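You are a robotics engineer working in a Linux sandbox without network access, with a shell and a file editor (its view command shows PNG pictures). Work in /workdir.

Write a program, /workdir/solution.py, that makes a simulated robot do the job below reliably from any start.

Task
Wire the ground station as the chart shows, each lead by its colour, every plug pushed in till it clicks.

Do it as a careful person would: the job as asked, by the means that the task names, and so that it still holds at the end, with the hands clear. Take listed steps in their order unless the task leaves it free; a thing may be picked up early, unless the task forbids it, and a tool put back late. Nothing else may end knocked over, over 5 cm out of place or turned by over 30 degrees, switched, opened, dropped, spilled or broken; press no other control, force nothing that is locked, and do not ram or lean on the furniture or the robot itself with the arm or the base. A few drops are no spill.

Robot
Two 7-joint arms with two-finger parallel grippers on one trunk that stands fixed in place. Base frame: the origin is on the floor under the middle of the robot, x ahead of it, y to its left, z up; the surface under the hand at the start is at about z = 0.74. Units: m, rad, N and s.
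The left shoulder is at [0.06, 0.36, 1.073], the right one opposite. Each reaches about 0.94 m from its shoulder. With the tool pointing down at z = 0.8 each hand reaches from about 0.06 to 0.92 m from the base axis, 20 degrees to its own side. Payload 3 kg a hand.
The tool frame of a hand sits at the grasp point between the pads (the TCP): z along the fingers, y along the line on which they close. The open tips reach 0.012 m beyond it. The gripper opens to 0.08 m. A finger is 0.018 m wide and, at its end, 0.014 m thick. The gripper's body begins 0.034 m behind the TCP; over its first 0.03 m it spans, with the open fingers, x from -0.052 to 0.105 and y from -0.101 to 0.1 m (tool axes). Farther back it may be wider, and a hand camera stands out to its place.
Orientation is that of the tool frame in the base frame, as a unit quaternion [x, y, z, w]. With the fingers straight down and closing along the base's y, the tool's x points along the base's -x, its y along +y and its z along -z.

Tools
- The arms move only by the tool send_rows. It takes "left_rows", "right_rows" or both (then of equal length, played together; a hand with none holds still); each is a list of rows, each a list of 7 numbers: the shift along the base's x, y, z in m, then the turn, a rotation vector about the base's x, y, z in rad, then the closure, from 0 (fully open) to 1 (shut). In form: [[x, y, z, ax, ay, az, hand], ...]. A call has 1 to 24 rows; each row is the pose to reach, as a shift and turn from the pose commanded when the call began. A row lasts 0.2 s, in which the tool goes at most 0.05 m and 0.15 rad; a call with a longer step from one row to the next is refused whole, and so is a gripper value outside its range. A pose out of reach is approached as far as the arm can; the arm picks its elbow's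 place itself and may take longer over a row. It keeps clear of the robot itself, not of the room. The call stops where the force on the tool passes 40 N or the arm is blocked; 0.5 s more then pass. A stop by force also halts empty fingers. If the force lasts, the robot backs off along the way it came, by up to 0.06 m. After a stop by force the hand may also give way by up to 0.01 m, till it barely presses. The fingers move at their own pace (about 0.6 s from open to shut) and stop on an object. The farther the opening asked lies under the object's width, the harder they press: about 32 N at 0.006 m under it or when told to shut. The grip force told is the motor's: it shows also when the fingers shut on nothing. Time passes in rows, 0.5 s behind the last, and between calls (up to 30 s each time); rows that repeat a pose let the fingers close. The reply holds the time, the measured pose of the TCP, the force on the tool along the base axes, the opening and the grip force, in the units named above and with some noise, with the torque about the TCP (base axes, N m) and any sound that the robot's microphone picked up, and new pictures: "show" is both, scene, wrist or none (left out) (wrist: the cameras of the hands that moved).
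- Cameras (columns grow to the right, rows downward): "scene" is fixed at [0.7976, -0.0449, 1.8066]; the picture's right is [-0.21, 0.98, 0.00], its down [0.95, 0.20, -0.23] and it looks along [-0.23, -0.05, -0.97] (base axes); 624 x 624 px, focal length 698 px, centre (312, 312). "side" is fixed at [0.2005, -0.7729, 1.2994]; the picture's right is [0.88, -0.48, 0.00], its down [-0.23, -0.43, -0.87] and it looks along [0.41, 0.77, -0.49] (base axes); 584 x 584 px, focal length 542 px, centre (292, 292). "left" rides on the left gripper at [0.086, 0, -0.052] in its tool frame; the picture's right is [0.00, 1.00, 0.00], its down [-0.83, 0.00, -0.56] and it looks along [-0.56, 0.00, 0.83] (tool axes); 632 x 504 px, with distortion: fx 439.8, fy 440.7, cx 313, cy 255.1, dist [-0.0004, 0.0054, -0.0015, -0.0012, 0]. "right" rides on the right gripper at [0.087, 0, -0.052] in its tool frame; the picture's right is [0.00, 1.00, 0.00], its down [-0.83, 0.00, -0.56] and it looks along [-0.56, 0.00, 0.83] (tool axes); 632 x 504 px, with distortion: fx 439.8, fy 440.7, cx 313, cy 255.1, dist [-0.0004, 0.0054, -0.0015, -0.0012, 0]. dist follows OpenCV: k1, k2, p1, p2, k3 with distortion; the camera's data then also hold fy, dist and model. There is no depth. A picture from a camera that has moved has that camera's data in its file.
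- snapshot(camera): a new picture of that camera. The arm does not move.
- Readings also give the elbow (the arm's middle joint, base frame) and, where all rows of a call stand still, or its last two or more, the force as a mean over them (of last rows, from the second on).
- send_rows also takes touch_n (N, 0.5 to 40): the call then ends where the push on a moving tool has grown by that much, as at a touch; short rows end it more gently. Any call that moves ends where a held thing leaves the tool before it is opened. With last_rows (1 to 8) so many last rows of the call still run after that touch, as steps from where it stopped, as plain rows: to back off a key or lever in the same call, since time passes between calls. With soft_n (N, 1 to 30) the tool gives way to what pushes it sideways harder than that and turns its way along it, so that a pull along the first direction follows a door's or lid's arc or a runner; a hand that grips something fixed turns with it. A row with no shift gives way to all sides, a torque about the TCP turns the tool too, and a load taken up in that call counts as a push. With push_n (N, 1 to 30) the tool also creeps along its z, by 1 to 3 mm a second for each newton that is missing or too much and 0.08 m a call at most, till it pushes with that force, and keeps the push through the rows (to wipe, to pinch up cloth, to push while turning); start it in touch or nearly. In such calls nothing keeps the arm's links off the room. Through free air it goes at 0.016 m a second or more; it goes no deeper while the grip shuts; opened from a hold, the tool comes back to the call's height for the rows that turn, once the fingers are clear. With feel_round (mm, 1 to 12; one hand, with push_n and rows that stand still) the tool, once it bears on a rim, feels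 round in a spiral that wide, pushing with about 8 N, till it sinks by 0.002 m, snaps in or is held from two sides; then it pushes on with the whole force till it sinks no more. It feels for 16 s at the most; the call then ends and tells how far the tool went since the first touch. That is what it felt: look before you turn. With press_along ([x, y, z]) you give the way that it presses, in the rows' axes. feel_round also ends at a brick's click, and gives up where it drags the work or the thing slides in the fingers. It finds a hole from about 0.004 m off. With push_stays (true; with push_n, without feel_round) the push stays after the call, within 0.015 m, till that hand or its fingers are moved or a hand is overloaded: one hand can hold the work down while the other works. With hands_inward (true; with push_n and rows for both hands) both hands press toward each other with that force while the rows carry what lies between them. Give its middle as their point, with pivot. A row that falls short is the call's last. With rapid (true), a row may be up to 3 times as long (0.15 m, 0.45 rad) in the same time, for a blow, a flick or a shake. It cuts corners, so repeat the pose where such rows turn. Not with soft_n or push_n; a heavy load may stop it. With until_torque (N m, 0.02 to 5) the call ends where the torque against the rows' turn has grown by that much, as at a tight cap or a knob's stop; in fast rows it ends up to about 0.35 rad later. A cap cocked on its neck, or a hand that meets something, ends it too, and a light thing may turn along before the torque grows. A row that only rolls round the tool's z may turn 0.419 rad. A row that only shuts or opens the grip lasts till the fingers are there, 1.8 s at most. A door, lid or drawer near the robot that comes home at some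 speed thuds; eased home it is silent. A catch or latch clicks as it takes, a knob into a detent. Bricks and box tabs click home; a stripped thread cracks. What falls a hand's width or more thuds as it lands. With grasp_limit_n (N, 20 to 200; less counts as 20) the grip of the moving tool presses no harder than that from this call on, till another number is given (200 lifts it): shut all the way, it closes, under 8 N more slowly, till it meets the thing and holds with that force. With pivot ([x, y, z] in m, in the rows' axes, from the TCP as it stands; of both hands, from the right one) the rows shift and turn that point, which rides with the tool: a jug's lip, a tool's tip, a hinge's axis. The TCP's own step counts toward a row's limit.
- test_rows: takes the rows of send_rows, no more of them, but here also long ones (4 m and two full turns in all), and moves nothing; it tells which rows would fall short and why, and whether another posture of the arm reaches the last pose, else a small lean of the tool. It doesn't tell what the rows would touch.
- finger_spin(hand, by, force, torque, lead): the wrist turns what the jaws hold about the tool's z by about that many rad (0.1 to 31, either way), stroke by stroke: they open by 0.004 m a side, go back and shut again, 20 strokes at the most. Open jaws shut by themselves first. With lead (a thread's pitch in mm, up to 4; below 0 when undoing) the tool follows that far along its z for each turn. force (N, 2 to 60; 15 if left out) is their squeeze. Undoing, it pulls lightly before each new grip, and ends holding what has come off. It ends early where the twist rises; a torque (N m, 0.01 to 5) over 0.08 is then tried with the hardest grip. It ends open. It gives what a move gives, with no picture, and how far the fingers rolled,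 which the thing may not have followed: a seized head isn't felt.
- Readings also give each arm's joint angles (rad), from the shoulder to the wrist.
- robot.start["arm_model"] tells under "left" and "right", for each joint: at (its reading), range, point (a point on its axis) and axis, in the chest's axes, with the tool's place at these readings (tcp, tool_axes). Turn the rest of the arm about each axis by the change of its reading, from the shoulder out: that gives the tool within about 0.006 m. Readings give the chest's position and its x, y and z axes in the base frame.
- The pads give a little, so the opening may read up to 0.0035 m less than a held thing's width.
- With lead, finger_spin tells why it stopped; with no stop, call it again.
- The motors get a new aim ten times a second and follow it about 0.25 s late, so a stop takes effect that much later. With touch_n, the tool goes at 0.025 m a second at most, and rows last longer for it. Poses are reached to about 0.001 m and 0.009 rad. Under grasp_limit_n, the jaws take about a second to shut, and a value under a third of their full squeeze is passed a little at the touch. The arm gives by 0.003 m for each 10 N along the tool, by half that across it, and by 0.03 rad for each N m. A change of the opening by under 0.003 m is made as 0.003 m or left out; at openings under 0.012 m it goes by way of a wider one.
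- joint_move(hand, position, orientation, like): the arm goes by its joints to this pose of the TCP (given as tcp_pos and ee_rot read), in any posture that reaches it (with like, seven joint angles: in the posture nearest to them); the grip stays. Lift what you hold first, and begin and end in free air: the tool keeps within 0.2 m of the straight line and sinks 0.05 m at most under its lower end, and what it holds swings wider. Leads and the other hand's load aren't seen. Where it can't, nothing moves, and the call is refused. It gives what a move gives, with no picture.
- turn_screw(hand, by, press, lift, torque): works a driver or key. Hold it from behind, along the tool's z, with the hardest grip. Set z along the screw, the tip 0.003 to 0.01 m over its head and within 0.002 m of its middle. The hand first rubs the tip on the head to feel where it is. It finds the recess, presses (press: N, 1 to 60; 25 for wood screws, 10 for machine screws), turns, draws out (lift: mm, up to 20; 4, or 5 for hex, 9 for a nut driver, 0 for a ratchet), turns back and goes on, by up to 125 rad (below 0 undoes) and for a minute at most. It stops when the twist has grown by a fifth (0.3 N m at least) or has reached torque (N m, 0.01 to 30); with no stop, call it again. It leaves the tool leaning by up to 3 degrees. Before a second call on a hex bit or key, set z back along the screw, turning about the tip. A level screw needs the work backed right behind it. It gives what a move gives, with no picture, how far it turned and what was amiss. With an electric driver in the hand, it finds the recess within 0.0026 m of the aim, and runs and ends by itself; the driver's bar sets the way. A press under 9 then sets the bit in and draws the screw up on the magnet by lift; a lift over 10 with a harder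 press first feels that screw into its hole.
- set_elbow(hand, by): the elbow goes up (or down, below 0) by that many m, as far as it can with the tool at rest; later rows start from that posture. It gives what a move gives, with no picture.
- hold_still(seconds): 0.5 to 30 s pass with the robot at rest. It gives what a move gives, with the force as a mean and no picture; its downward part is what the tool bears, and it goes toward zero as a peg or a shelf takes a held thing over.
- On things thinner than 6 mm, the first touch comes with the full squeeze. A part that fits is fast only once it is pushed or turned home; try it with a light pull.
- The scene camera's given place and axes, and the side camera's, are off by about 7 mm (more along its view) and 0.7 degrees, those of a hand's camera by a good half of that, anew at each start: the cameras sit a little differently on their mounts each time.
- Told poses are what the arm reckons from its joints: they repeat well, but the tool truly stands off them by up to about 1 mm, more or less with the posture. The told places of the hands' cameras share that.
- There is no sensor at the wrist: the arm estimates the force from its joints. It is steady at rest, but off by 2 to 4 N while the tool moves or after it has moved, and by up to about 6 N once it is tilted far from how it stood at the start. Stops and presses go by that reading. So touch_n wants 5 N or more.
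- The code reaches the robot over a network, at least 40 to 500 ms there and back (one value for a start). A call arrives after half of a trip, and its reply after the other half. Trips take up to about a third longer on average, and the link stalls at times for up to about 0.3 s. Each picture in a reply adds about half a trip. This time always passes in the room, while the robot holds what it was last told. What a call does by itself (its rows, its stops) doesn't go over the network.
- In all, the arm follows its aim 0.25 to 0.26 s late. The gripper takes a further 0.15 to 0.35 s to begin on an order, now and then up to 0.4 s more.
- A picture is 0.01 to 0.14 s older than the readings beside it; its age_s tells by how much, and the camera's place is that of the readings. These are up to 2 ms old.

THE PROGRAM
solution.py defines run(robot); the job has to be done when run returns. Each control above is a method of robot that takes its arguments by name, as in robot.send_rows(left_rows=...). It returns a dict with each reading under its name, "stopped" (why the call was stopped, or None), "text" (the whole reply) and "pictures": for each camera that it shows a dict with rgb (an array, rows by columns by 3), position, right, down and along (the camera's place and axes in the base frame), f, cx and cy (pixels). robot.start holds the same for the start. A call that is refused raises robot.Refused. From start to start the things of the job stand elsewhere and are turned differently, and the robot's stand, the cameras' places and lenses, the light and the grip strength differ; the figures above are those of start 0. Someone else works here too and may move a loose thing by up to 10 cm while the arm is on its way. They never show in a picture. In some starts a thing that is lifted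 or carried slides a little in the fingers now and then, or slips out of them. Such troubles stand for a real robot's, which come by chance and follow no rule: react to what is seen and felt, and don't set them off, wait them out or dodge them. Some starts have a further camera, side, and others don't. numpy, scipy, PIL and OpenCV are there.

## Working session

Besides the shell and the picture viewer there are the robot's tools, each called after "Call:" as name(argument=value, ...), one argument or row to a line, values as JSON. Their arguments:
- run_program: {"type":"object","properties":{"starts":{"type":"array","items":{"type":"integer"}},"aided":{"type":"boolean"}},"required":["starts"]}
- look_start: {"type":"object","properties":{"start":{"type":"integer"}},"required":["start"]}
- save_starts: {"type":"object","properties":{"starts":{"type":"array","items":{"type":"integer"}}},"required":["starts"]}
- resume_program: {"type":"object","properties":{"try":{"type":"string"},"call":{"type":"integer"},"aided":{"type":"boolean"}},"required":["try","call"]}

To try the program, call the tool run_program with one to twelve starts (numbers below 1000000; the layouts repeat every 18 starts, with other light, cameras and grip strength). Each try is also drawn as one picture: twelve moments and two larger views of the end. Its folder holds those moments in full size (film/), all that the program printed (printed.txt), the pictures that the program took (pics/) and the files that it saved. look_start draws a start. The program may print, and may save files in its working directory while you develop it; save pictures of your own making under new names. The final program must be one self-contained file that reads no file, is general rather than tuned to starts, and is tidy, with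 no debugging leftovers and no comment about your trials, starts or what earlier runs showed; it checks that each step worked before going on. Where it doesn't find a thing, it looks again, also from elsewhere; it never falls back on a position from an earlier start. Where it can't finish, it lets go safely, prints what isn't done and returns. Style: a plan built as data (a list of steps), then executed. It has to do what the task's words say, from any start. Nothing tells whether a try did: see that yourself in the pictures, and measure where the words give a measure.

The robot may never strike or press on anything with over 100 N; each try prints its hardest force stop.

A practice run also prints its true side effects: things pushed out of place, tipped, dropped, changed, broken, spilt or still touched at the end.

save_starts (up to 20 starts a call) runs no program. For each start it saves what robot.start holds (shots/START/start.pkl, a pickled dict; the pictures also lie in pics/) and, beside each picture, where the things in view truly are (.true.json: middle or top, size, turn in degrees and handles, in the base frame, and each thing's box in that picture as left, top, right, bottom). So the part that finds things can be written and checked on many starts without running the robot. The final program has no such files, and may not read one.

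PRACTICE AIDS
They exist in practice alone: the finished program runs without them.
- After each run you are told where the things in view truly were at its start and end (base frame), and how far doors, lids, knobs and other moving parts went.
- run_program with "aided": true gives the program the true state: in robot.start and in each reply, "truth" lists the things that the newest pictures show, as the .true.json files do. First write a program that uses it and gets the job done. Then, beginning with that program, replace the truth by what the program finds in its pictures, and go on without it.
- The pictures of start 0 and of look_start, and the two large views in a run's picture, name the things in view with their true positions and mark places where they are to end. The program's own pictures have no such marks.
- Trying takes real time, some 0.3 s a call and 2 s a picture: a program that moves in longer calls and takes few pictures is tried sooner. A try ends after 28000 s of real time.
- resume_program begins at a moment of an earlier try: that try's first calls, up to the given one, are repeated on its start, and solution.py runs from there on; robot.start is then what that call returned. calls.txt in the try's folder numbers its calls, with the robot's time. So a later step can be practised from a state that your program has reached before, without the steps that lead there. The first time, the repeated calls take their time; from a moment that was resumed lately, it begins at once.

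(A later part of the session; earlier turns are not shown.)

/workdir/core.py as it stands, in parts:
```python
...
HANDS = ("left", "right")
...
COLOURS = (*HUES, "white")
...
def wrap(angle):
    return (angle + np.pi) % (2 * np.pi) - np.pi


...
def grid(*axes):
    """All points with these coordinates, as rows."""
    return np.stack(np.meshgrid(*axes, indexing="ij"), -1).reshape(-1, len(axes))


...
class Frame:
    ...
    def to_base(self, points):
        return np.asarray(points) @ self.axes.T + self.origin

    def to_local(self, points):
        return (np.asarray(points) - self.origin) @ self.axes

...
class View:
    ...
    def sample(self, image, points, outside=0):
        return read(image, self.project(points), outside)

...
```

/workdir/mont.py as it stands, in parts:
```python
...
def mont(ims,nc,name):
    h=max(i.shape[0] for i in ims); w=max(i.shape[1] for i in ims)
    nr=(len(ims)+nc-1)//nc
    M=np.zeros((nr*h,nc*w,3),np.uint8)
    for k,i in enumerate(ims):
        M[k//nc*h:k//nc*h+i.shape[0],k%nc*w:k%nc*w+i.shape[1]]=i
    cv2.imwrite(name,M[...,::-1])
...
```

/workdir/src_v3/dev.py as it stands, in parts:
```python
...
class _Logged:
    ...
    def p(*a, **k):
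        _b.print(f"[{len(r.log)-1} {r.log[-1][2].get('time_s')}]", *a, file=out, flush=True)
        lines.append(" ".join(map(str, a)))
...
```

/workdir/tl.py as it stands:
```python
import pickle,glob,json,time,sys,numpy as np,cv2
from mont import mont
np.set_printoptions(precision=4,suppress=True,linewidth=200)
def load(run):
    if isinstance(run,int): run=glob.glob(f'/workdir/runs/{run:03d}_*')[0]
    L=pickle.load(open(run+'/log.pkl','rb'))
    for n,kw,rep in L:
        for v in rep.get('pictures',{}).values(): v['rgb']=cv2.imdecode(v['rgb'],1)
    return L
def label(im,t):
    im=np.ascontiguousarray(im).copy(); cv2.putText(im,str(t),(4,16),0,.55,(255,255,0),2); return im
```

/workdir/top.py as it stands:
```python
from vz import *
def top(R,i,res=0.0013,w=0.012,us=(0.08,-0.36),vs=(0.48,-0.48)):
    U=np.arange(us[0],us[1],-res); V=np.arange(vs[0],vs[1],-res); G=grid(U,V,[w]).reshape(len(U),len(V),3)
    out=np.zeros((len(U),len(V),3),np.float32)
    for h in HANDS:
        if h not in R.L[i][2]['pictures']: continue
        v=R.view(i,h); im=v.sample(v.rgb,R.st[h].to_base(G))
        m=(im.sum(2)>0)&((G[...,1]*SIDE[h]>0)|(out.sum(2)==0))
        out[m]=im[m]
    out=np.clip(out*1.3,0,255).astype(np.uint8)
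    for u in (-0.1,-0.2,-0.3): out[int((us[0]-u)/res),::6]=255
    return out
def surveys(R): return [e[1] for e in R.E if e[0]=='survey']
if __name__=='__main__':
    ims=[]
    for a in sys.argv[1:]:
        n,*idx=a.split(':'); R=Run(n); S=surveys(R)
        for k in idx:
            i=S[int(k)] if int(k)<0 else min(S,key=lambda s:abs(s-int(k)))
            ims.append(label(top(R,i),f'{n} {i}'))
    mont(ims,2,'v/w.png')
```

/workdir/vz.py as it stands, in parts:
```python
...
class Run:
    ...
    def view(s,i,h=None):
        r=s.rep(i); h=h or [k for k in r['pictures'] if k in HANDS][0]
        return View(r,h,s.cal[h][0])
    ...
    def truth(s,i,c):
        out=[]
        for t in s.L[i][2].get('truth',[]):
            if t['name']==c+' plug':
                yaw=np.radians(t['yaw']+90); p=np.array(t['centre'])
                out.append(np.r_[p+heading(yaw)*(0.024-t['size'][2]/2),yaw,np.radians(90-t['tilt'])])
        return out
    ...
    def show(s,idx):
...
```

```bash
cd /workdir && python3 tr.py '011_start3*' '011_start4*' '011_start5[02]' | head -150; grep -h "passed its limit" runs/0*/trace.txt | cut -c1-120
```

```text
== 011_start36
  ok: d5rt d0r d6g d7b d4w d1ycs 5r 0r 1y 2y 3gc 6g d8w 9b 7b 8w 4w
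  INSPECT 0:0.1 1:0.9 2:1.1 5:1.6 6:0.5 7:0.4 3:0.1 4:0.6 8:0.2 9:0.5
    235 All plugs are in.
== 011_start37
  ok: d9bt d1y d3gt d6g 9b 7b d4wt 0r 5r 1y 2y
    150 WIRE #4white
    152 choose_grip -> (G(4 R [-157 -136 15 -9° 3°] off2 D crowded side))
    156 < r row2 touch None
    156 take -> None
    160 choose_grip -> (G(3 L [-157 -133 18 -18° 3°] off2 D crowded))
    167 held [-1 -0 0 -0 -0] 0.09
    171 push_home -> True
  ok: 8w 3g 6g
  INSPECT 0:0.1 1:1. 2:1.7 5:0.8 6:-0.3 7:-0.5 3:0.5 4:0.6 8:-0. 9:0.2
    219 All plugs are in.
== 011_start38
  ok: d7bt d4wt d8w d3gc d6g d0r d9b 9b 7b 1y
    135 WIRE #2yellow
    137 choose_grip -> (G(5 R [-187 -51 13 119° 3°] off104 shift))
    142 free_spot -> [-247 -28 13 119° 3°]
    148 choose_grip -> (G(0 L [-265 -12 15 -71° 3°] off2 D))
    155 held [-0 0. 0 0 -0] 0.093
    160 push_home -> True
  ok: 4w 8w
    191 WIRE #3green
    195 choose_grip -> (G(4 R [-200 -133 15 27° 3°] off2 D crowded side))
    201 < r row23 touch None
    201 carry -> False
    201 free_spot -> [-222 -1 16 20° 3°]
    202 < r row4 touch None
    205 shift -> False
    205 put_back -> None
    207 choose_grip -> (G(1 R [-136 -7 18 53° 3°] off2 D crowded))
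    213 held [-1 -0 0 0 -0] 0.1
    217 push_home -> True
  ok: 6g 5rs 0r
  INSPECT 0:1. 1:1.7 2:1.6 5:1.9 6:0.7 7:-1.1 3:0.5 4:0.3 8:-0.2 9:11.4(q0.067)
    264 All plugs are in.
== 011_start39
  ok: d7b d0r d6g d3g 1y 2y 4w 8w 9b 7bcs
    139 DRAW_BACK #3green
    141 choose_grip -> (G(3 R [-145 -165 17 32° 3°] off2 shift crowded))
    146 free_spot -> [-222 -15 17 20° 3°]
    147 < r row7 touch None
    150 < r row9 touch None
    151 < None thud
    152 shift -> False
    154 choose_grip -> (G(4 R [-152 -154 17 34° 3°] off2 shift crowded))
    159 free_spot -> [-222 -15 17 20° 3°]
    160 < r row6 touch None
    163 < r row8 touch None
    164 < None thud
    165 shift -> False
    167 choose_grip -> (G(5 R [-161 -152 17 31° 3°] off2 shift crowded))
    172 free_spot -> [-222 -15 17 20° 3°]
    173 < r row5 touch None
    176 < r row8 touch None
    177 < None thud
    178 shift -> False
    178 Step draw_back failed: the green plug couldn't be drawn back
    179 DRAW_BACK #3green
    181 choose_grip -> (G(3 R [-156 -153 17 29° 3°] off2 shift crowded))
    186 free_spot -> [-222 -15 17 20° 3°]
    187 < r row6 touch None
    190 < r row8 touch None
    192 shift -> False
    194 choose_grip -> (G(3 R [-158 -150 17 30° 3°] off2 shift))
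    199 free_spot -> [-222 -15 17 20° 3°]
    200 < r row6 touch None
    201 < r row6 passed its limit at 94 N (the readings are from after the stop) None
    203 shift -> False
    205 choose_grip -> (G(5 R [-176 -150 17 44° 3°] off2 shift))
    210 free_spot -> [-222 -15 17 20° 3°]
    211 < r row5 touch None
    214 shift -> False
    214 Step draw_back failed: the green plug couldn't be drawn back
  ok: 3gc 6g 5r 0r
  INSPECT 0:0.6 1:1.4 2:1.2 5:0.4 6:0.5 7:0.2 3:-0.1 4:-0.7 8:-1. 9:-1.6
    275 All plugs are in.
== 011_start40
  ok: d9bt d7b d1y d3g d6g d5rt d0r 9b 7b 5r 0r 1y 2y 4w 8wc 3g 6g
  INSPECT 0:-1.4 1:1. 2:0.9 5:2.3 6:0.9 7:0.6 3:0.1 4:0.3 8:0. 9:0.1
    237 All plugs are in.
== 011_start41
    7 DRAW_BACK #1yellow
    9 choose_grip -> (G(6 L [-111 279 13 -44° 3°] off144 shift))
    13 < l row6 touch None
    14 take -> None
    18 choose_grip -> (G(6 L [-80 231 13 -32° 3°] off88 shift))
    23 free_spot -> [-257 441 13 -32° 3°]
  ok: d9b d7bt d5r d0r 9b 7b 5r 0r 1y
    149 WIRE #2yellow
    151 choose_grip -> (G(3 L [-134 -104 15 -64° 3°] off7 D crowded))
    155 < l row2 touch None
    155 take -> None
    159 choose_grip -> (G(3 L [-131 -115 18 -65° 3°] off2 D crowded))
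    166 held [-1 -0 1 0. -5] 0.117
    170 push_home -> True
  ok: 4w 8w 3g 6g
  INSPECT 0:0.8 1:1.8 2:1.1 5:-0.4 6:-0.2 7:-1.1 3:0.5 4:0.4 8:-0.2 9:-0.1
    231 All plugs are in.
== 011_start43
  ok: d7bt d3g d6g d0r 9b 7b 2y 1y 3g
    125 WIRE #6green
    127 choose_grip -> (G(5 R [-149 -267 13 103° 3°] off40 shift))
    133 free_spot -> [-156 -39 13 156° 3°]
    134 < r row24 touch None
    137 < r row7 touch None
    139 < r row7 touch None
    141 < None pop
    141 shift -> False
    146 choose_grip -> (G(0 R [-114 -65 14 -27° 3°] off2 D))
    152 held [-0 0 -0 -0 -0] 0.104
    157 push_home -> True
  ok: d4wt 4wc 8w 5r 0r
  INSPECT 0:-0.3 1:1. 2:0.7 5:0.7 6:-0.6 7:0.(q0.0) 3:0.2 4:0.5 8:-0. 9:-0.
    228 Step inspect failed: not every plug is home
  ok: d7bt 7b
  INSPECT 0:0. 1:1. 2:0.6 5:0.5 6:-1. 7:-1. 3:-0. 4:0.1 8:0.2 9:0.1
    259 All plugs are in.
== 011_start45
  ok: d7b d2y d5r d0r 9b 7b 2y 1y 8w 4w 3g 6g 5r 0r
  INSPECT 0:-0.2 1:0.8 2:0.9 5:0.2 6:0.2 7:0.2 3:0.6 4:0.6 8:-0.2 9:-0.
    202 All plugs are in.
== 011_start50
  ok: d4w d8w d6g 9b 7b 1y 2y 4w 8w 3g 6g 5r 0r
  INSPECT 0:1. 1:1.8 2:1.4 5:0.8 6:-0.2 7:-0.1 3:0.6 4:0.6 8:-0.3 9:-0.1
    190 All plugs are in.
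== 011_start52
  ok: d7b d3g d6g d0r 4w 8w 9b 7b 1y 2y 3g 6g 5r 0r
  INSPECT 0:0.2 1:1.2 2:1. 5:1.3 6:0. 7:0.1 3:0.2 4:0.1 8:-0.2 9:-0.1
    200 All plugs are in.
[264 795.1]    < stopped in row 9 (right hand): the force on the tool passed its limit at 62 N (the readings are from af
[265 797.0]    < stopped in row 2 (right hand): the force on the tool passed its limit at 45 N (the readings are from af
[284 703.8]    < stopped in row 6 (left hand): the force on the tool passed its limit at 40 N (the readings are from aft
[68 211.8]    < stopped in row 9 (right hand): the force on the tool passed its limit at 40 N (the readings are from aft
[119 327.0]    < stopped in row 1 (right hand): the force on the tool passed its limit at 40 N (the readings are from af
[201 588.2]    < stopped in row 6 (right hand): the force on the tool passed its limit at 94 N (the readings are from af
```

```bash
cd /workdir && python3 -c "
from vz import *
R=Run('011_start39'); R.show(range(194,204)); print(R.L[201][1]); print(R.L[201][2]['text'][-900:])
" | cut -c1-330; python3 top.py 011_start39:7:139:153:193:215:-1
```

```text
194 send_rows {'show': 'wrist', 'right_rows': 11, 'left_rows': 11} 572.5  
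     left [-318.9  493.   359.6] [  0.3 -10.1] last row [-0.1537  0.2824  0.0009 -0.0022 -0.2179 -0.0018  0.7   ] F [-1.1, 0.0, -1.3] w 0.0236 q [0.08, -0.445, -0.377, 2.388, -0.206, 1.349, -0.18]
     right [-178.5 -162.5   84.9] [30.6  2.8] last row [-0.0138  0.0475 -0.275   0.1153 -0.426   0.518   0.7   ] F [0.0, -2.6, 1.1] w 0.0236 q [0.394, 0.394, -0.005, 2.281, 0.024, 0.419, -0.164]
195 send_rows {'right_rows': 4} 574.6  
     right [-157.4 -150.7   80.4] [30.5  3.1] last row [ 0.0212  0.0121 -0.005   0.     -0.     -0.0005  1.    ] F [-1.1, -0.4, 0.0] w 0.0 q [0.4, 0.452, -0.005, 2.196, 0.019, 0.44, -0.154]
196 send_rows {'touch_n': 10, 'right_rows': 7} 577.8  
     right [-157.1 -150.8   27.6] [30.5  3.1] last row [ 0.      0.     -0.0525  0.      0.      0.      1.    ] F [0.4, -1.7, 0.1] w 0.0 q [0.421, 0.581, -0.021, 2.162, 0.052, 0.344, -0.178]
197 send_rows {'right_rows': 3} 579.5  
     right [-157.2 -150.8   27.6] [30.5  3.1] last row [0.  0.  0.  0.  0.  0.  0.7] F [0.6, -1.6, 0.2] w 0.0239 q [0.421, 0.581, -0.021, 2.162, 0.052, 0.344, -0.178]
198 send_rows {'touch_n': 7, 'right_rows': 6} 581.4  
     right [-157.6 -150.8   18.1] [30.5  3.1] last row [ 0.      0.     -0.0095  0.      0.      0.      0.7   ] F [0.0, -3.2, 0.9] w 0.0239 q [0.419, 0.606, -0.019, 2.157, 0.052, 0.326, -0.178]
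199 send_rows {'right_rows': 3} 582.9  
     right [-157.6 -150.9   18.1] [30.5  3.1] last row [0. 0. 0. 0. 0. 0. 1.] F [0.1, -3.2, 1.0] w 0.0115 q [0.419, 0.606, -0.019, 2.157, 0.052, 0.326, -0.178]
200 send_rows {'touch_n': 10, 'right_rows': 21} 586.2 stopped in row 6 (right hand): the force on the tool changed by as much as was asked; the  
     right [-183.3 -152.2   38.5] [30.6  3.4] last row [-0.0644  0.1347  0.018  -0.      0.     -0.1769  1.    ] F [6.0, -3.7, 1.0] w 0.0115 q [0.436, 0.511, -0.021, 2.264, 0.044, 0.307, -0.157]
     {'stopped in row 6 (right hand)': "the force on the tool changed by as much as was asked; the commanded pose now lies on the row's line, as far along as the tool got"}
201 send_rows {'touch_n': 7, 'right_rows': 6} 588.2 stopped in row 6 (right hand): the force on the tool passed its limit at 94 N (the reading 
     right [-181.4 -152.3   21.9] [30.   3.5] last row [ 0.      0.     -0.0196  0.0032  0.0019  0.      1.    ] F [6.8, -5.1, 1.0] w 0.0115 q [0.431, 0.557, -0.016, 2.248, 0.051, 0.276, -0.155]
     {'stops so far': '1, the hardest at 94 N', 'stopped in row 6 (right hand)': 'the force on the tool passed its limit at 94 N (the readings are from after the stop); the commanded pose is now the measured one'}
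202 send_rows {'right_rows': 3} 590.4  
     right [-184.4 -151.1   20.7] [30.2  3.4] last row [0.     0.     0.     0.0018 0.001  0.     0.7   ] F [4.1, -1.8, 0.1] w 0.0236 q [0.431, 0.557, -0.014, 2.251, 0.051, 0.272, -0.154]
     {'stops so far': '1, the hardest at 94 N'}
203 send_rows {'touch_n': 8, 'right_rows': 18} 599.2  
     right [-184.7 -151.7  219.8] [30.2  3.4] last row [ 0.      0.      0.1993 -0.0003 -0.0002 -0.      0.7   ] F [0.9, -1.9, 0.2] w 0.0236 q [0.433, 0.099, -0.023, 2.272, 0.014, 0.71, -0.124]
     {'stops so far': '1, the hardest at 94 N'}
{'touch_n': 7, 'right_rows': [[0.0, 0.0, -0.008281679625524618, 0.0032224412542677296, 0.0019071306672445792, 7.742207297415115e-10, 1.0], [0.0, 0.0, -0.016563359251049237, 0.0032224412542677296, 0.0019071306672445792, 7.742207297415115e-10, 1.0], [0.0, 0.0, -0.017563359251049238, 0.0032224412542677296, 0.0019071306672445792, 7.
-0.088]
left_force: [-1.5, 1.6, -0.5]
left_moment: [-0.24, 0.11, -0.16]
left_width: 0.0236
left_finger_force: 0.1
left_joint angles: [0.082, -0.445, -0.377, 2.388, -0.206, 1.349, -0.18]
left_elbow: [-0.004, 0.3959, 1.391]
right_tcp_pos: [0.5582, -0.1438, 0.7615]
right_ee_rot: [-0.259, 0.965, 0.007, 0.03]
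right_force: [6.8, -5.1, 1.0]
right_moment: [0.02, 0.0, 0.19]
right_width: 0.0115
right_finger_force: 43.6
right_joint angles: [0.431, 0.557, -0.016, 2.248, 0.051, 0.276, -0.155]
right_elbow: [0.276, -0.262, 1.298]
right joints allow a turn about the tool's z of: [2.967, -4.363]
chest position: [0.0001, -0.0, 1.0729]
chest axes: [[1.0, 0.0, -0.0001], [0.0, 1.0, 0.0001], [0.0001, -0.0001, 1.0]]
stops so far: 1, the hardest at 94 N
stopped in row 6 (right hand): the force on the tool passed its limit at 94 N (the readings are from after the stop); the commanded pose is now the measured one
```

View /workdir/v/w.png

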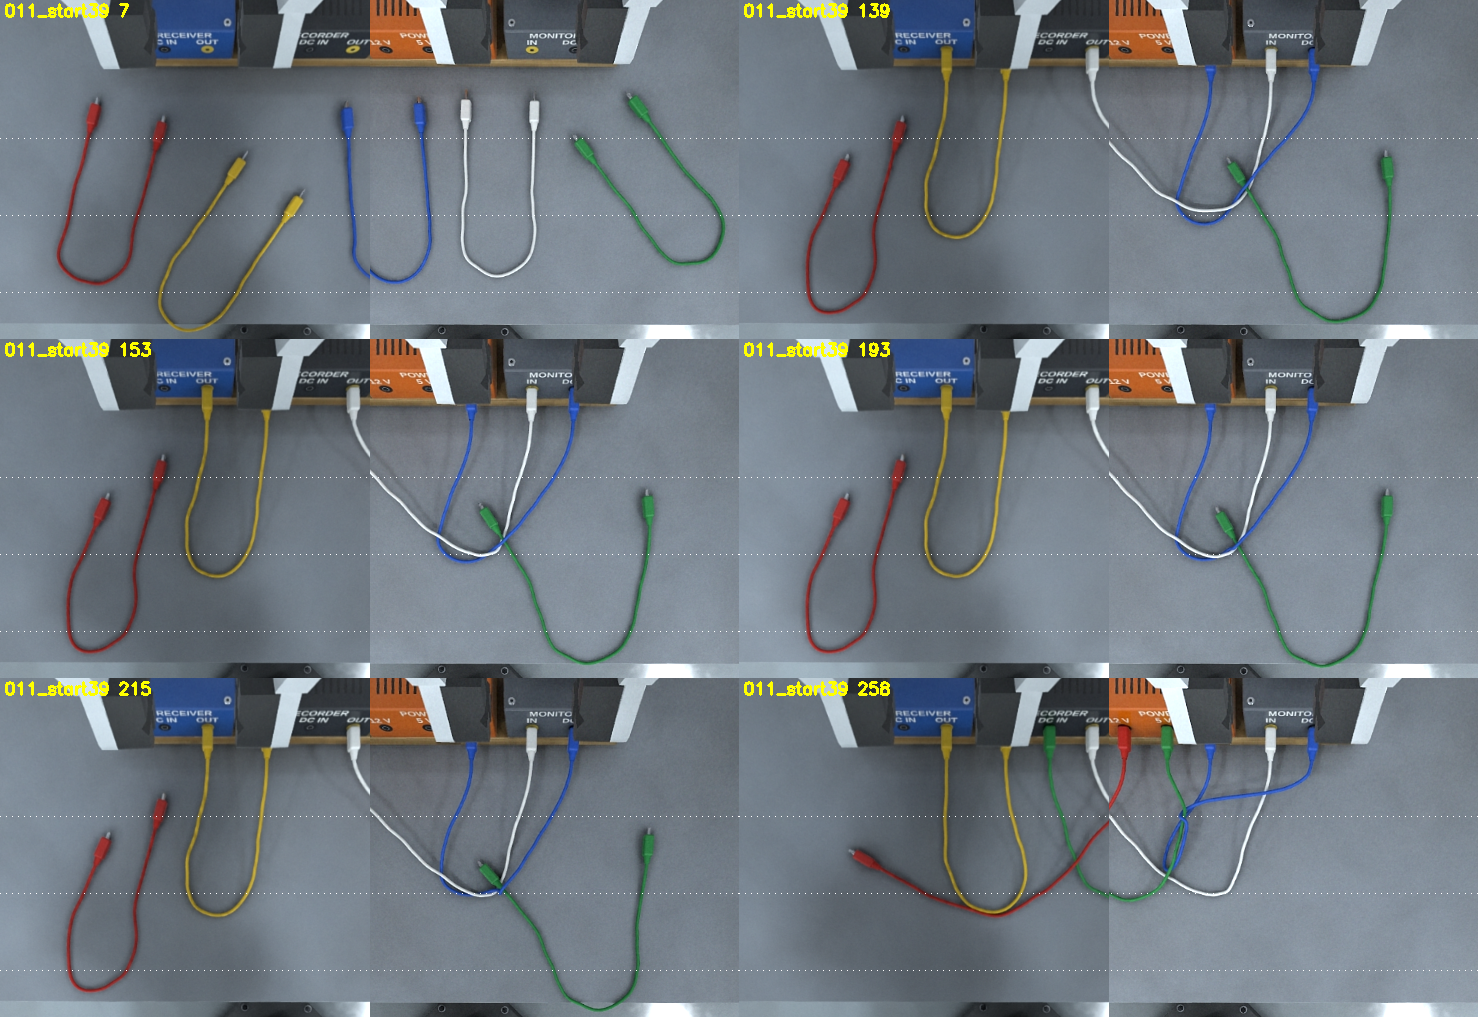

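```bash
cd /workdir && grep -E "PLAN|free_spot" runs/011_start39/trace.txt | head -14 | cut -c1-150; grep -E "PLAN|free_spot" runs/011_start38/trace.txt | cut -c1-150; python3 top.py 011_start38:7:95:135:190:206:-1
```

```text
[7 18.8] PLAN  | d7b d0r d6g 4w 8w 9b 7b 1y 2y 5r 0r 3g 6g i
[14 38.5]   free_spot -> [-102.0 -15.0 15.0 0° 3.0°]
[26 70.1]   free_spot -> [-141.9 349.7 15.0 -20° 3.0°]
[38 102.2]   free_spot -> [-143.3 -366.4 14.6 20° 3.0°]
[44 119.2] PLAN  | d3g 1y 2y 4w 8w 9b 7b 3g 6g 5r 0r i
[51 138.8]   free_spot -> [-223.1 -157.5 14.6 0° 3.0°]
[57 161.2] PLAN g>w | 1y 2y 4w 8w 9b 7b 5r 0r 3g 6g i
[84 243.4] PLAN g>w | 4w 8w 9b 7b 3g 6g 5r 0r i
[112 322.2] PLAN  | 9b 7b 3g 6g 5r 0r i
[139 414.6] PLAN  | d3g 3g 6g 5r 0r i
[146 431.5]   free_spot -> [-222.7 -15.2 17.6 20° 3.0°]
[159 469.1]   free_spot -> [-222.7 -15.2 17.6 20° 3.0°]
[172 506.7]   free_spot -> [-222.7 -15.2 17.6 20° 3.0°]
[179 529.5] PLAN  | d3g 3g 6g 5r 0r i
[7 17.3] PLAN y>b w>g | d7b d4w d8w d3g d6g d0r 1y 2y 9b 7b 4w 8w 3g 6g 5r 0r i
[14 37.2]   free_spot -> [-145.1 79.4 13.3 -20° 3.0°]
[26 70.2]   free_spot -> [-139.9 -78.8 13.4 -4° 3.0°]
[38 100.5]   free_spot -> [-111.5 -195.9 16.2 0° 11.0°]
[50 131.9]   free_spot -> [-221.6 -131.9 18.1 20° 3.0°]
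[62 163.9]   free_spot -> [-141.0 -300.7 15.1 20° 3.0°]
[74 193.7]   free_spot -> [-121.9 323.7 15.0 -20° 3.0°]
[80 209.7] PLAN y>b b>y w>g | d9b 9b 7b 1y 2y 4w 8w 3g 6g 5r 0r i
[87 228.9]   free_spot -> [-126.6 0.4 16.0 -20° 11.0°]
[93 243.8] PLAN y>b b>y w>g | 9b 7b 1y 2y 4w 8w 3g 6g 5r 0r i
[122 333.8] PLAN y>w w>y w>g | 1y 2y 4w 8w 3g 6g 5r 0r i
[142 389.7]   free_spot -> [-247.6 -28.0 13.4 119° 3.0°]
[161 457.3] PLAN w>g | 4w 8w 3g 6g 5r 0r i
[191 542.2] PLAN  | 3g 6g 5r 0r i
[201 577.6]   free_spot -> [-222.1 -1.9 16.1 20° 3.2°]
[232 684.2] PLAN  | 5r 0r i
```

View /workdir/v/w.png

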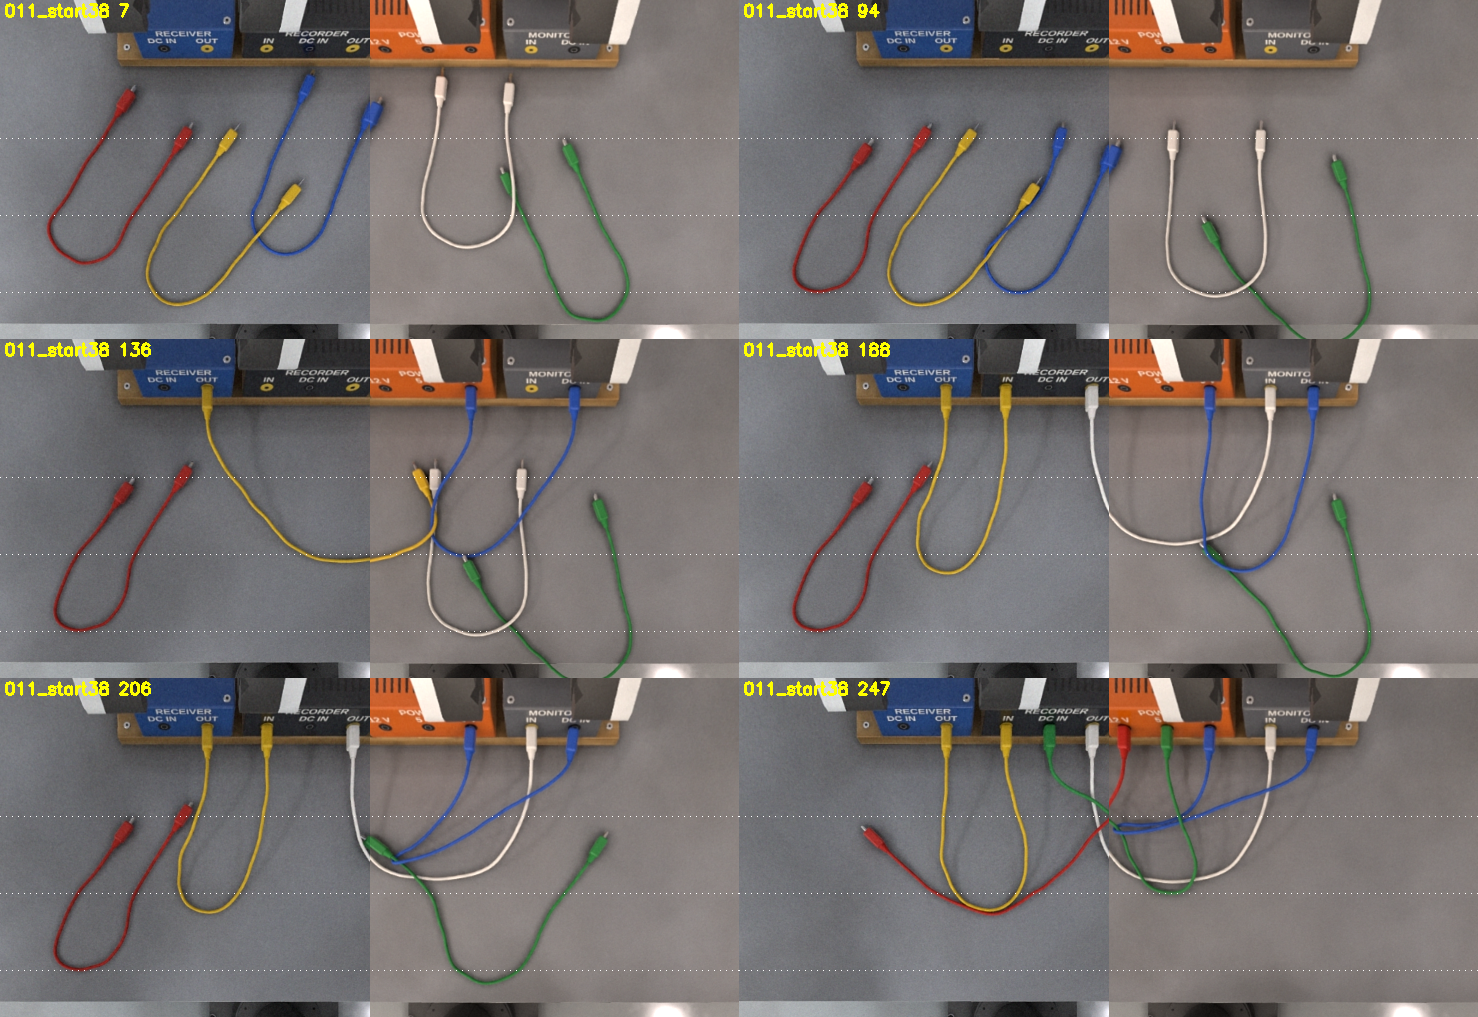

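```bash
cd /workdir && cat > jumps.py <<'EOF'
from vz import *
import sys
def track(R,c,lo=0,hi=10**6):
    last=None
    for i,l in enumerate(R.L):
        if not lo<=i<=hi: continue
        T=R.truth(i,c)
        if len(T)==2:
            s=np.array([np.r_[R.st['left'].to_local(p[:3])*1000,np.degrees(wrap(p[3]))] for p in T])
            if last is None or np.abs(s-last).max()>4: print(i,s.round().astype(int).tolist())
            last=s
if __name__=='__main__': track(Run(sys.argv[1]),sys.argv[2],*map(int,sys.argv[3:]))
EOF
python3 jumps.py 011_start39 green 0 145; python3 top.py 011_start39:44:57:71:84:98:112
```

```text
0 [[-112, -279, 6, 38], [-56, -350, 6, 38]]
39 [[-112, -279, 6, 38], [-141, -366, 24, 20]]
40 [[-112, -279, 6, 38], [-141, -365, 7, 20]]
41 [[-112, -279, 6, 38], [-138, -365, 6, 38]]
52 [[-221, -158, 23, 0], [-137, -364, 6, 10]]
53 [[-221, -158, 7, 0], [-137, -363, 6, 10]]
54 [[-218, -159, 7, 19], [-137, -363, 6, 9]]
92 [[-215, -147, 6, 30], [-137, -363, 6, 8]]
95 [[-211, -135, 7, 40], [-137, -363, 6, 8]]
106 [[-194, -126, 7, 50], [-137, -363, 6, 7]]
107 [[-180, -130, 7, 56], [-137, -363, 6, 7]]
108 [[-164, -139, 7, 49], [-137, -363, 6, 7]]
120 [[-160, -161, 9, 38], [-137, -363, 6, 7]]
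122 [[-151, -169, 7, 39], [-137, -363, 6, 7]]
131 [[-146, -168, 8, 32], [-137, -363, 6, 7]]
```

View /workdir/v/w.png

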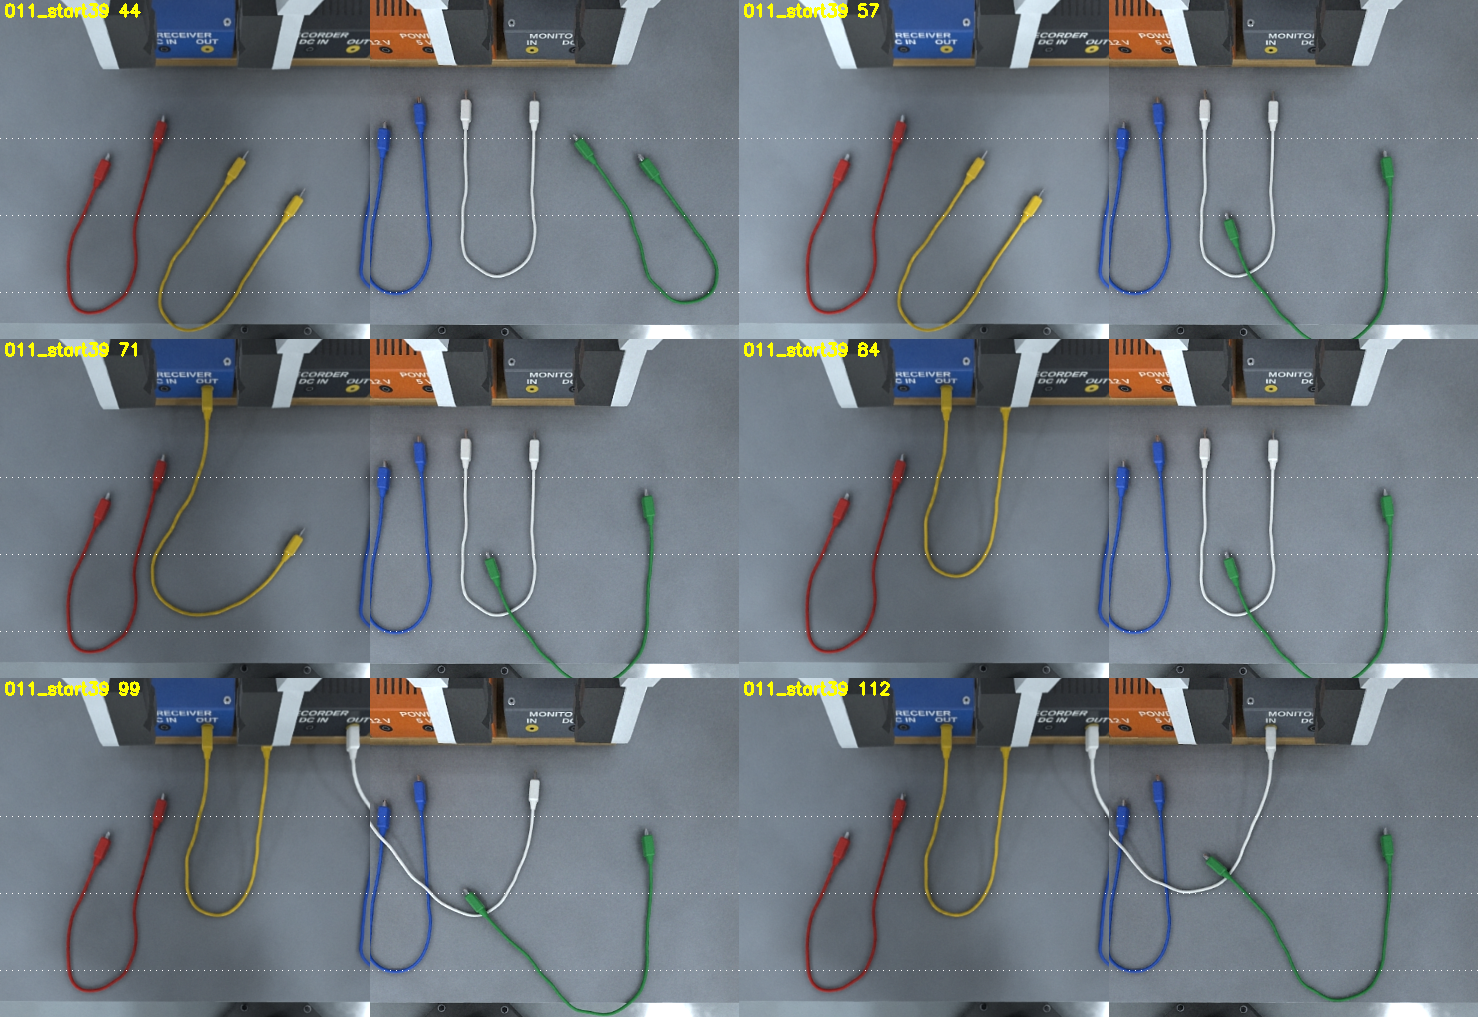

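```bash
cd /workdir && cat > scan.py <<'EOF'
from vz import *
import sys
for pat in sys.argv[1:]:
  for d in sorted(glob.glob('/workdir/runs/'+pat)):
    try: R=Run(d)
    except Exception: continue
    for c in COLOURS:
        last=None
        for i,l in enumerate(R.L):
            T=R.truth(i,c)
            if len(T)==2:
                s=np.array([p[:3] for p in T])
                if last is not None:
                    m=s-last; z=[min(R.L[j][2][h+'_tcp_pos'][2] for h in HANDS) for j in (i-1,i)]
                    w=min(R.L[j][2][h+'_width'] for h in HANDS for j in (i-1,i))
                    if np.linalg.norm(m,axis=1).max()>0.012 and (min(z)>0.81 and w>0.015 or np.linalg.norm(m,axis=1).min()>0.012 and np.linalg.norm(m[0]-m[1])<0.004): print(d[-11:],c,i,(m*1000).round().tolist())
                last=s
    print(d[-11:],Counter(str(l[2].get('heard')) for l in R.L if l[2].get('heard')), [l[2]['stopped'][:80] for l in R.L if l[2].get('stopped') and not any(k in l[2]['stopped'] for k in ('changed by','sank','passed its'))])
EOF
python3 scan.py '009*' '011*' | cut -c1-220; python3 tr.py '011_start5[13]' | grep -v INSPECT | cut -c1-120 | head -70
```

```text
009_start10 Counter({'snap': 10}) []
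009_start11 Counter({'snap': 10}) []
009_start12 Counter({'snap': 10}) []
009_start13 Counter({'snap': 10}) []
/009_start2 Counter({'snap': 6}) []
/009_start5 yellow 29 [[-8.0, 18.0, -8.0], [0.0, 0.0, 0.0]]
/009_start5 Counter({'snap': 10}) []
/009_start6 Counter({'snap': 10}) []
/009_start8 Counter({'snap': 10}) []
011_start36 Counter({'snap': 10}) []
011_start37 Counter({'snap': 10}) []
011_start38 Counter({'snap': 10}) []
011_start39 green 151 [[4.0, 5.0, -87.0], [0.0, 0.0, 0.0]]
011_start39 green 164 [[10.0, 0.0, -71.0], [0.0, 0.0, 0.0]]
011_start39 green 177 [[14.0, -5.0, -81.0], [0.0, 0.0, 0.0]]
011_start39 green 191 [[7.0, -2.0, -76.0], [0.0, 0.0, 0.0]]
011_start39 Counter({'snap': 10, 'thud': 3}) []
011_start40 Counter({'snap': 10}) []
011_start41 yellow 29 [[-6.0, 19.0, -8.0], [-0.0, -0.0, 0.0]]
011_start41 Counter({'snap': 10}) []
011_start43 blue 141 [[-26.0, 26.0, -34.0], [0.0, 0.0, 0.0]]
011_start43 Counter({'snap': 11, 'pop': 1}) []
011_start45 Counter({'snap': 10}) []
011_start50 Counter({'snap': 10}) []
011_start51 Counter({'snap': 9}) []
011_start52 Counter({'snap': 10}) []
011_start53 yellow 172 [[42.0, -37.0, -200.0], [-13.0, -4.0, -2.0]]
011_start53 Counter({'snap': 9, 'thud': 1}) ['stopped in row 3 (left hand): the held thing left the tool; the commanded pose i']
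== 011_start51
  ok: d7b d3g d6g
    43 DRAW_BACK #5red
    44 Step draw_back failed: the red plug can't be got at
    45 DRAW_BACK #5red
    46 Step draw_back failed: the red plug can't be got at
  ok: d0r 8w 4w 9b
    102 WIRE #7blue
    104 choose_grip -> (G(0 R [-98 73 17 42° 3°] off2 D))
    111 held [ 0 -0 -0 0. -1] 0.121
    113 < r row4 sank None
    114 held [-0 -0 -0 0 -5] 0.122
    119 push_home -> True
  ok: 1y 2y 3g 6g
    176 WIRE #5red
    177 Step wire failed: the red plug can't be got at
    178 WIRE #5red
    179 Step wire failed: the red plug can't be got at
    180 WIRE #5red
    181 Step wire failed: the red plug can't be got at
  ok: 0r
    200 Step inspect failed: not every plug is home
    205 Step inspect failed: not every plug is home
    211 Step inspect failed: not every plug is home
    216 Step inspect failed: not every plug is home
    217 Not wired: POWER 12 V
== 011_start53
  ok: d4w
    19 DRAW_BACK #5red
    21 choose_grip -> (G(5 L [-94 190 13 39° 3°] off88 shift))
    25 < l row6 touch None
    26 take -> None
    30 choose_grip -> (G(6 L [-147 142 13 44° 3°] off160 shift))
    35 free_spot -> [-222 128 13 44° 3°]
    37 < l row6 touch None
  ok: d0r d3g d6g 4w 8w 9b 7bs d5r d1y
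    156 DRAW_BACK #2yellow
    158 Step draw_back failed: the yellow plug can't be got at
  ok: d1y
    171 DRAW_BACK #2yellow
    172 < l row3 the held thing L the tool thud
    172 Step draw_back failed: the yellow plug can't be got at
    173 DRAW_BACK #2yellow
    175 choose_grip -> (G(16 R [-88 -90 13 31° 11°] off128 shift crowded))
    180 take -> None
    184 choose_grip -> (G(10 R [-98 -77 13 34° 11°] off128 shift crowded side))
    189 take -> None
    192 Step draw_back failed: the yellow plug can't be got at
  ok: 5r 0r 1y
    234 WIRE #2yellow
    235 choose_grip -> (G(12 R [-69 -109 13 -14° 11°] off152 shift crowded side))
    236 look_closely -> None
    237 choose_grip -> (G(16 R [-74 -105 13 -8° 11°] off160 shift crowded side))
    238 look_closely -> None
    239 choose_grip -> (G(16 R [-73 -106 12 -5° 3°] off160 shift crowded side))
    240 look_closely -> None
    242 choose_grip -> (G(8 L [-79 -127 14 -13° 11°] off168 shift side))
    247 take -> None
    250 Step wire failed: the yellow plug can't be got at
    251 WIRE #2yellow
    252 Step wire failed: the yellow plug can't be got at
    253 WIRE #2yellow
    254 Step wire failed: the yellow plug can't be got at
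  ok: 3g 6g
    287 Step inspect failed: not every plug is home
    288 DRAW_BACK #2yellow
    289 Step draw_back failed: the yellow plug can't be got at
    290 DRAW_BACK #2yellow
    291 Step draw_back failed: the yellow plug can't be got at
    292 DRAW_BACK #2yellow
```

```bash
cd /workdir && python3 top.py 011_start51:7:-1 011_start53:7:70:110:150:190:-1
```

```text
(no output)
```

View /workdir/v/w.png

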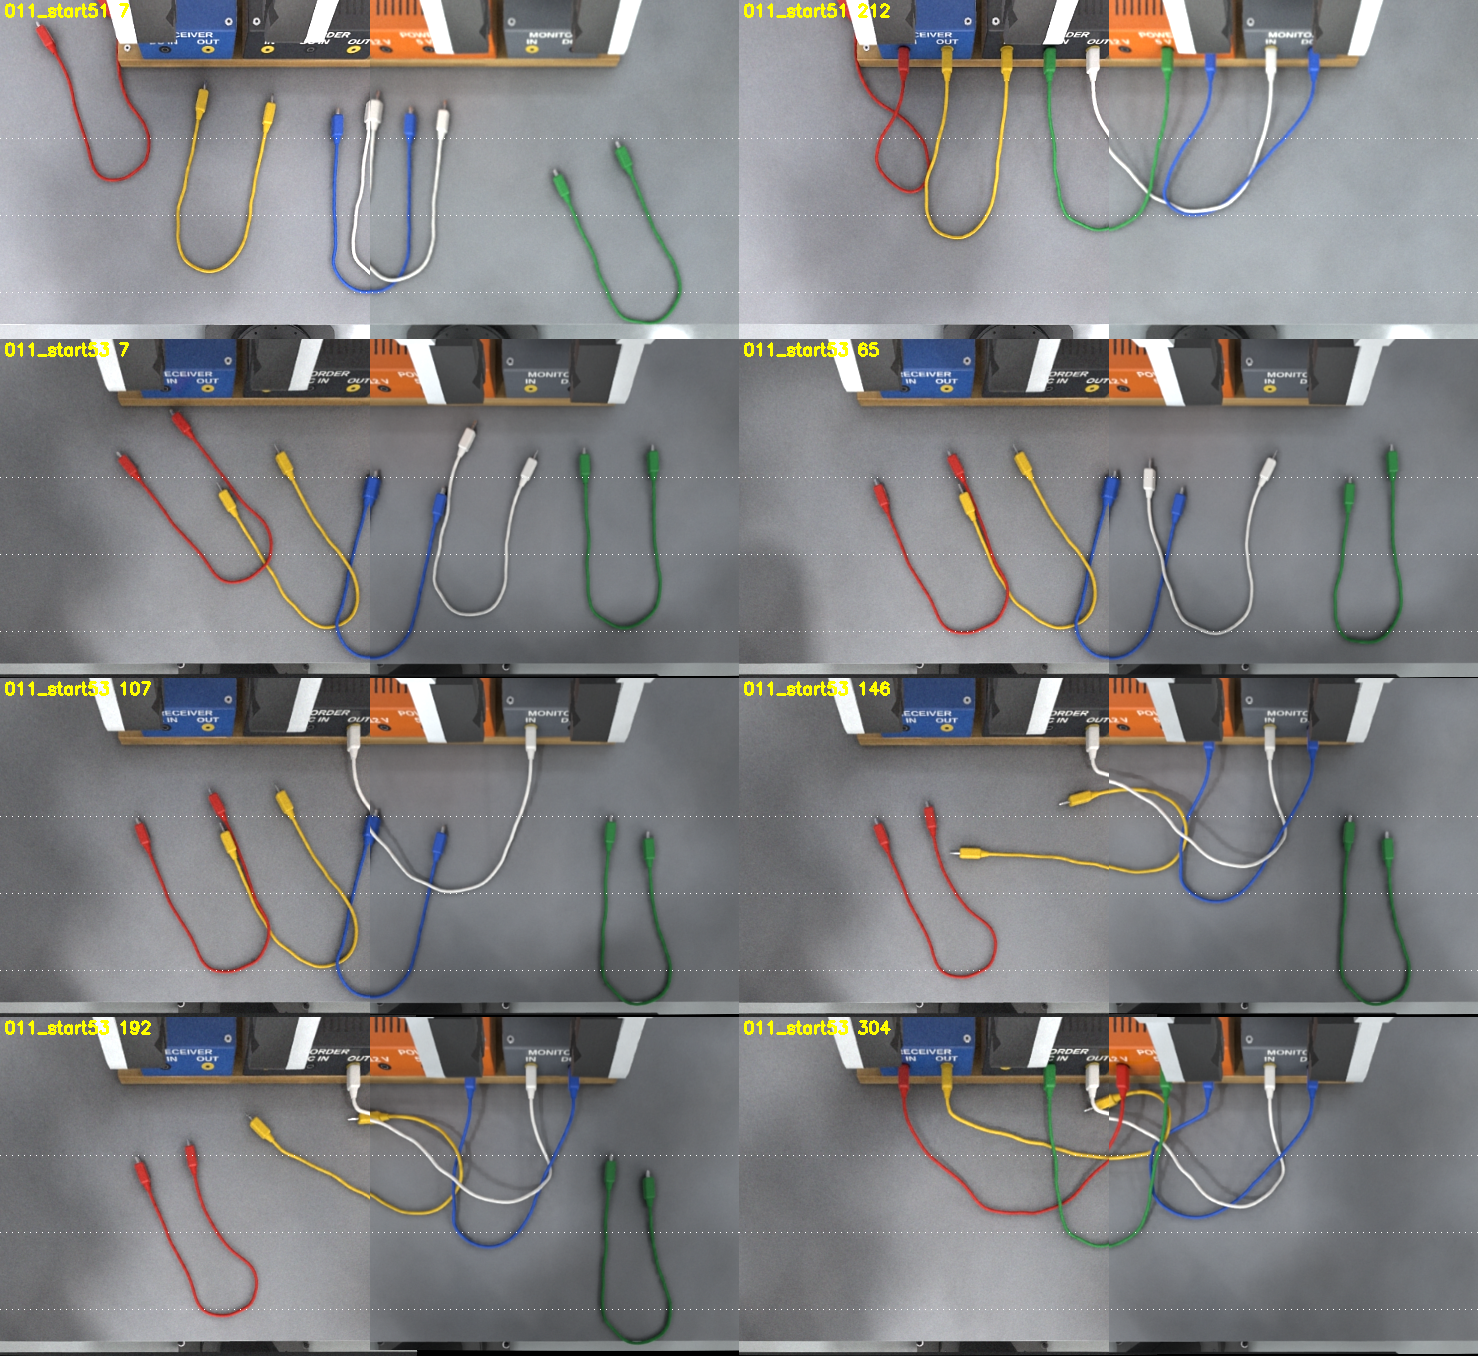

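```bash
cd /workdir && grep -E "PLAN" runs/011_start53/trace.txt | head -5 | cut -c1-150; python3 -c "
from vz import *
from top import top
R=Run('011_start53')
ims=[]
for i in (7,65,107,120,133):
    i=min([e[1] for e in R.E if e[0]=='survey'],key=lambda s:abs(s-i))
    v=R.view(i,'left')
    U=np.arange(-0.08,-0.36,-0.0005); V=np.arange(0.16,-0.12,-0.0005); G=grid(U,V,[0.004]).reshape(len(U),len(V),3)
    ims.append(label(np.clip(v.sample(v.rgb,R.st['left'].to_base(G))*1.2,0,255).astype(np.uint8),str(i)))
mont(ims,3,'v/w.png')
"
```

```text
[7 17.4] PLAN y>b b>y r>y b>w | d4w d5r d0r d3g d6g 9b 7b 4w 8w 5r 0r 1y 2y 3g 6g i
[77 208.1] PLAN y>b b>y r>y w>b | 4w 8w 9b 7b 5r 0r 1y 2y 3g 6g i
[106 286.5] PLAN y>b b>y r>y | 9b 7b 5r 0r 1y 2y 3g 6g i
[134 371.3] PLAN r>y | d5r d1y d2y 5r 0r 1y 2y 3g 6g i
[159 454.2] PLAN  | d1y d2y 5r 0r 1y 2y 3g 6g i
```

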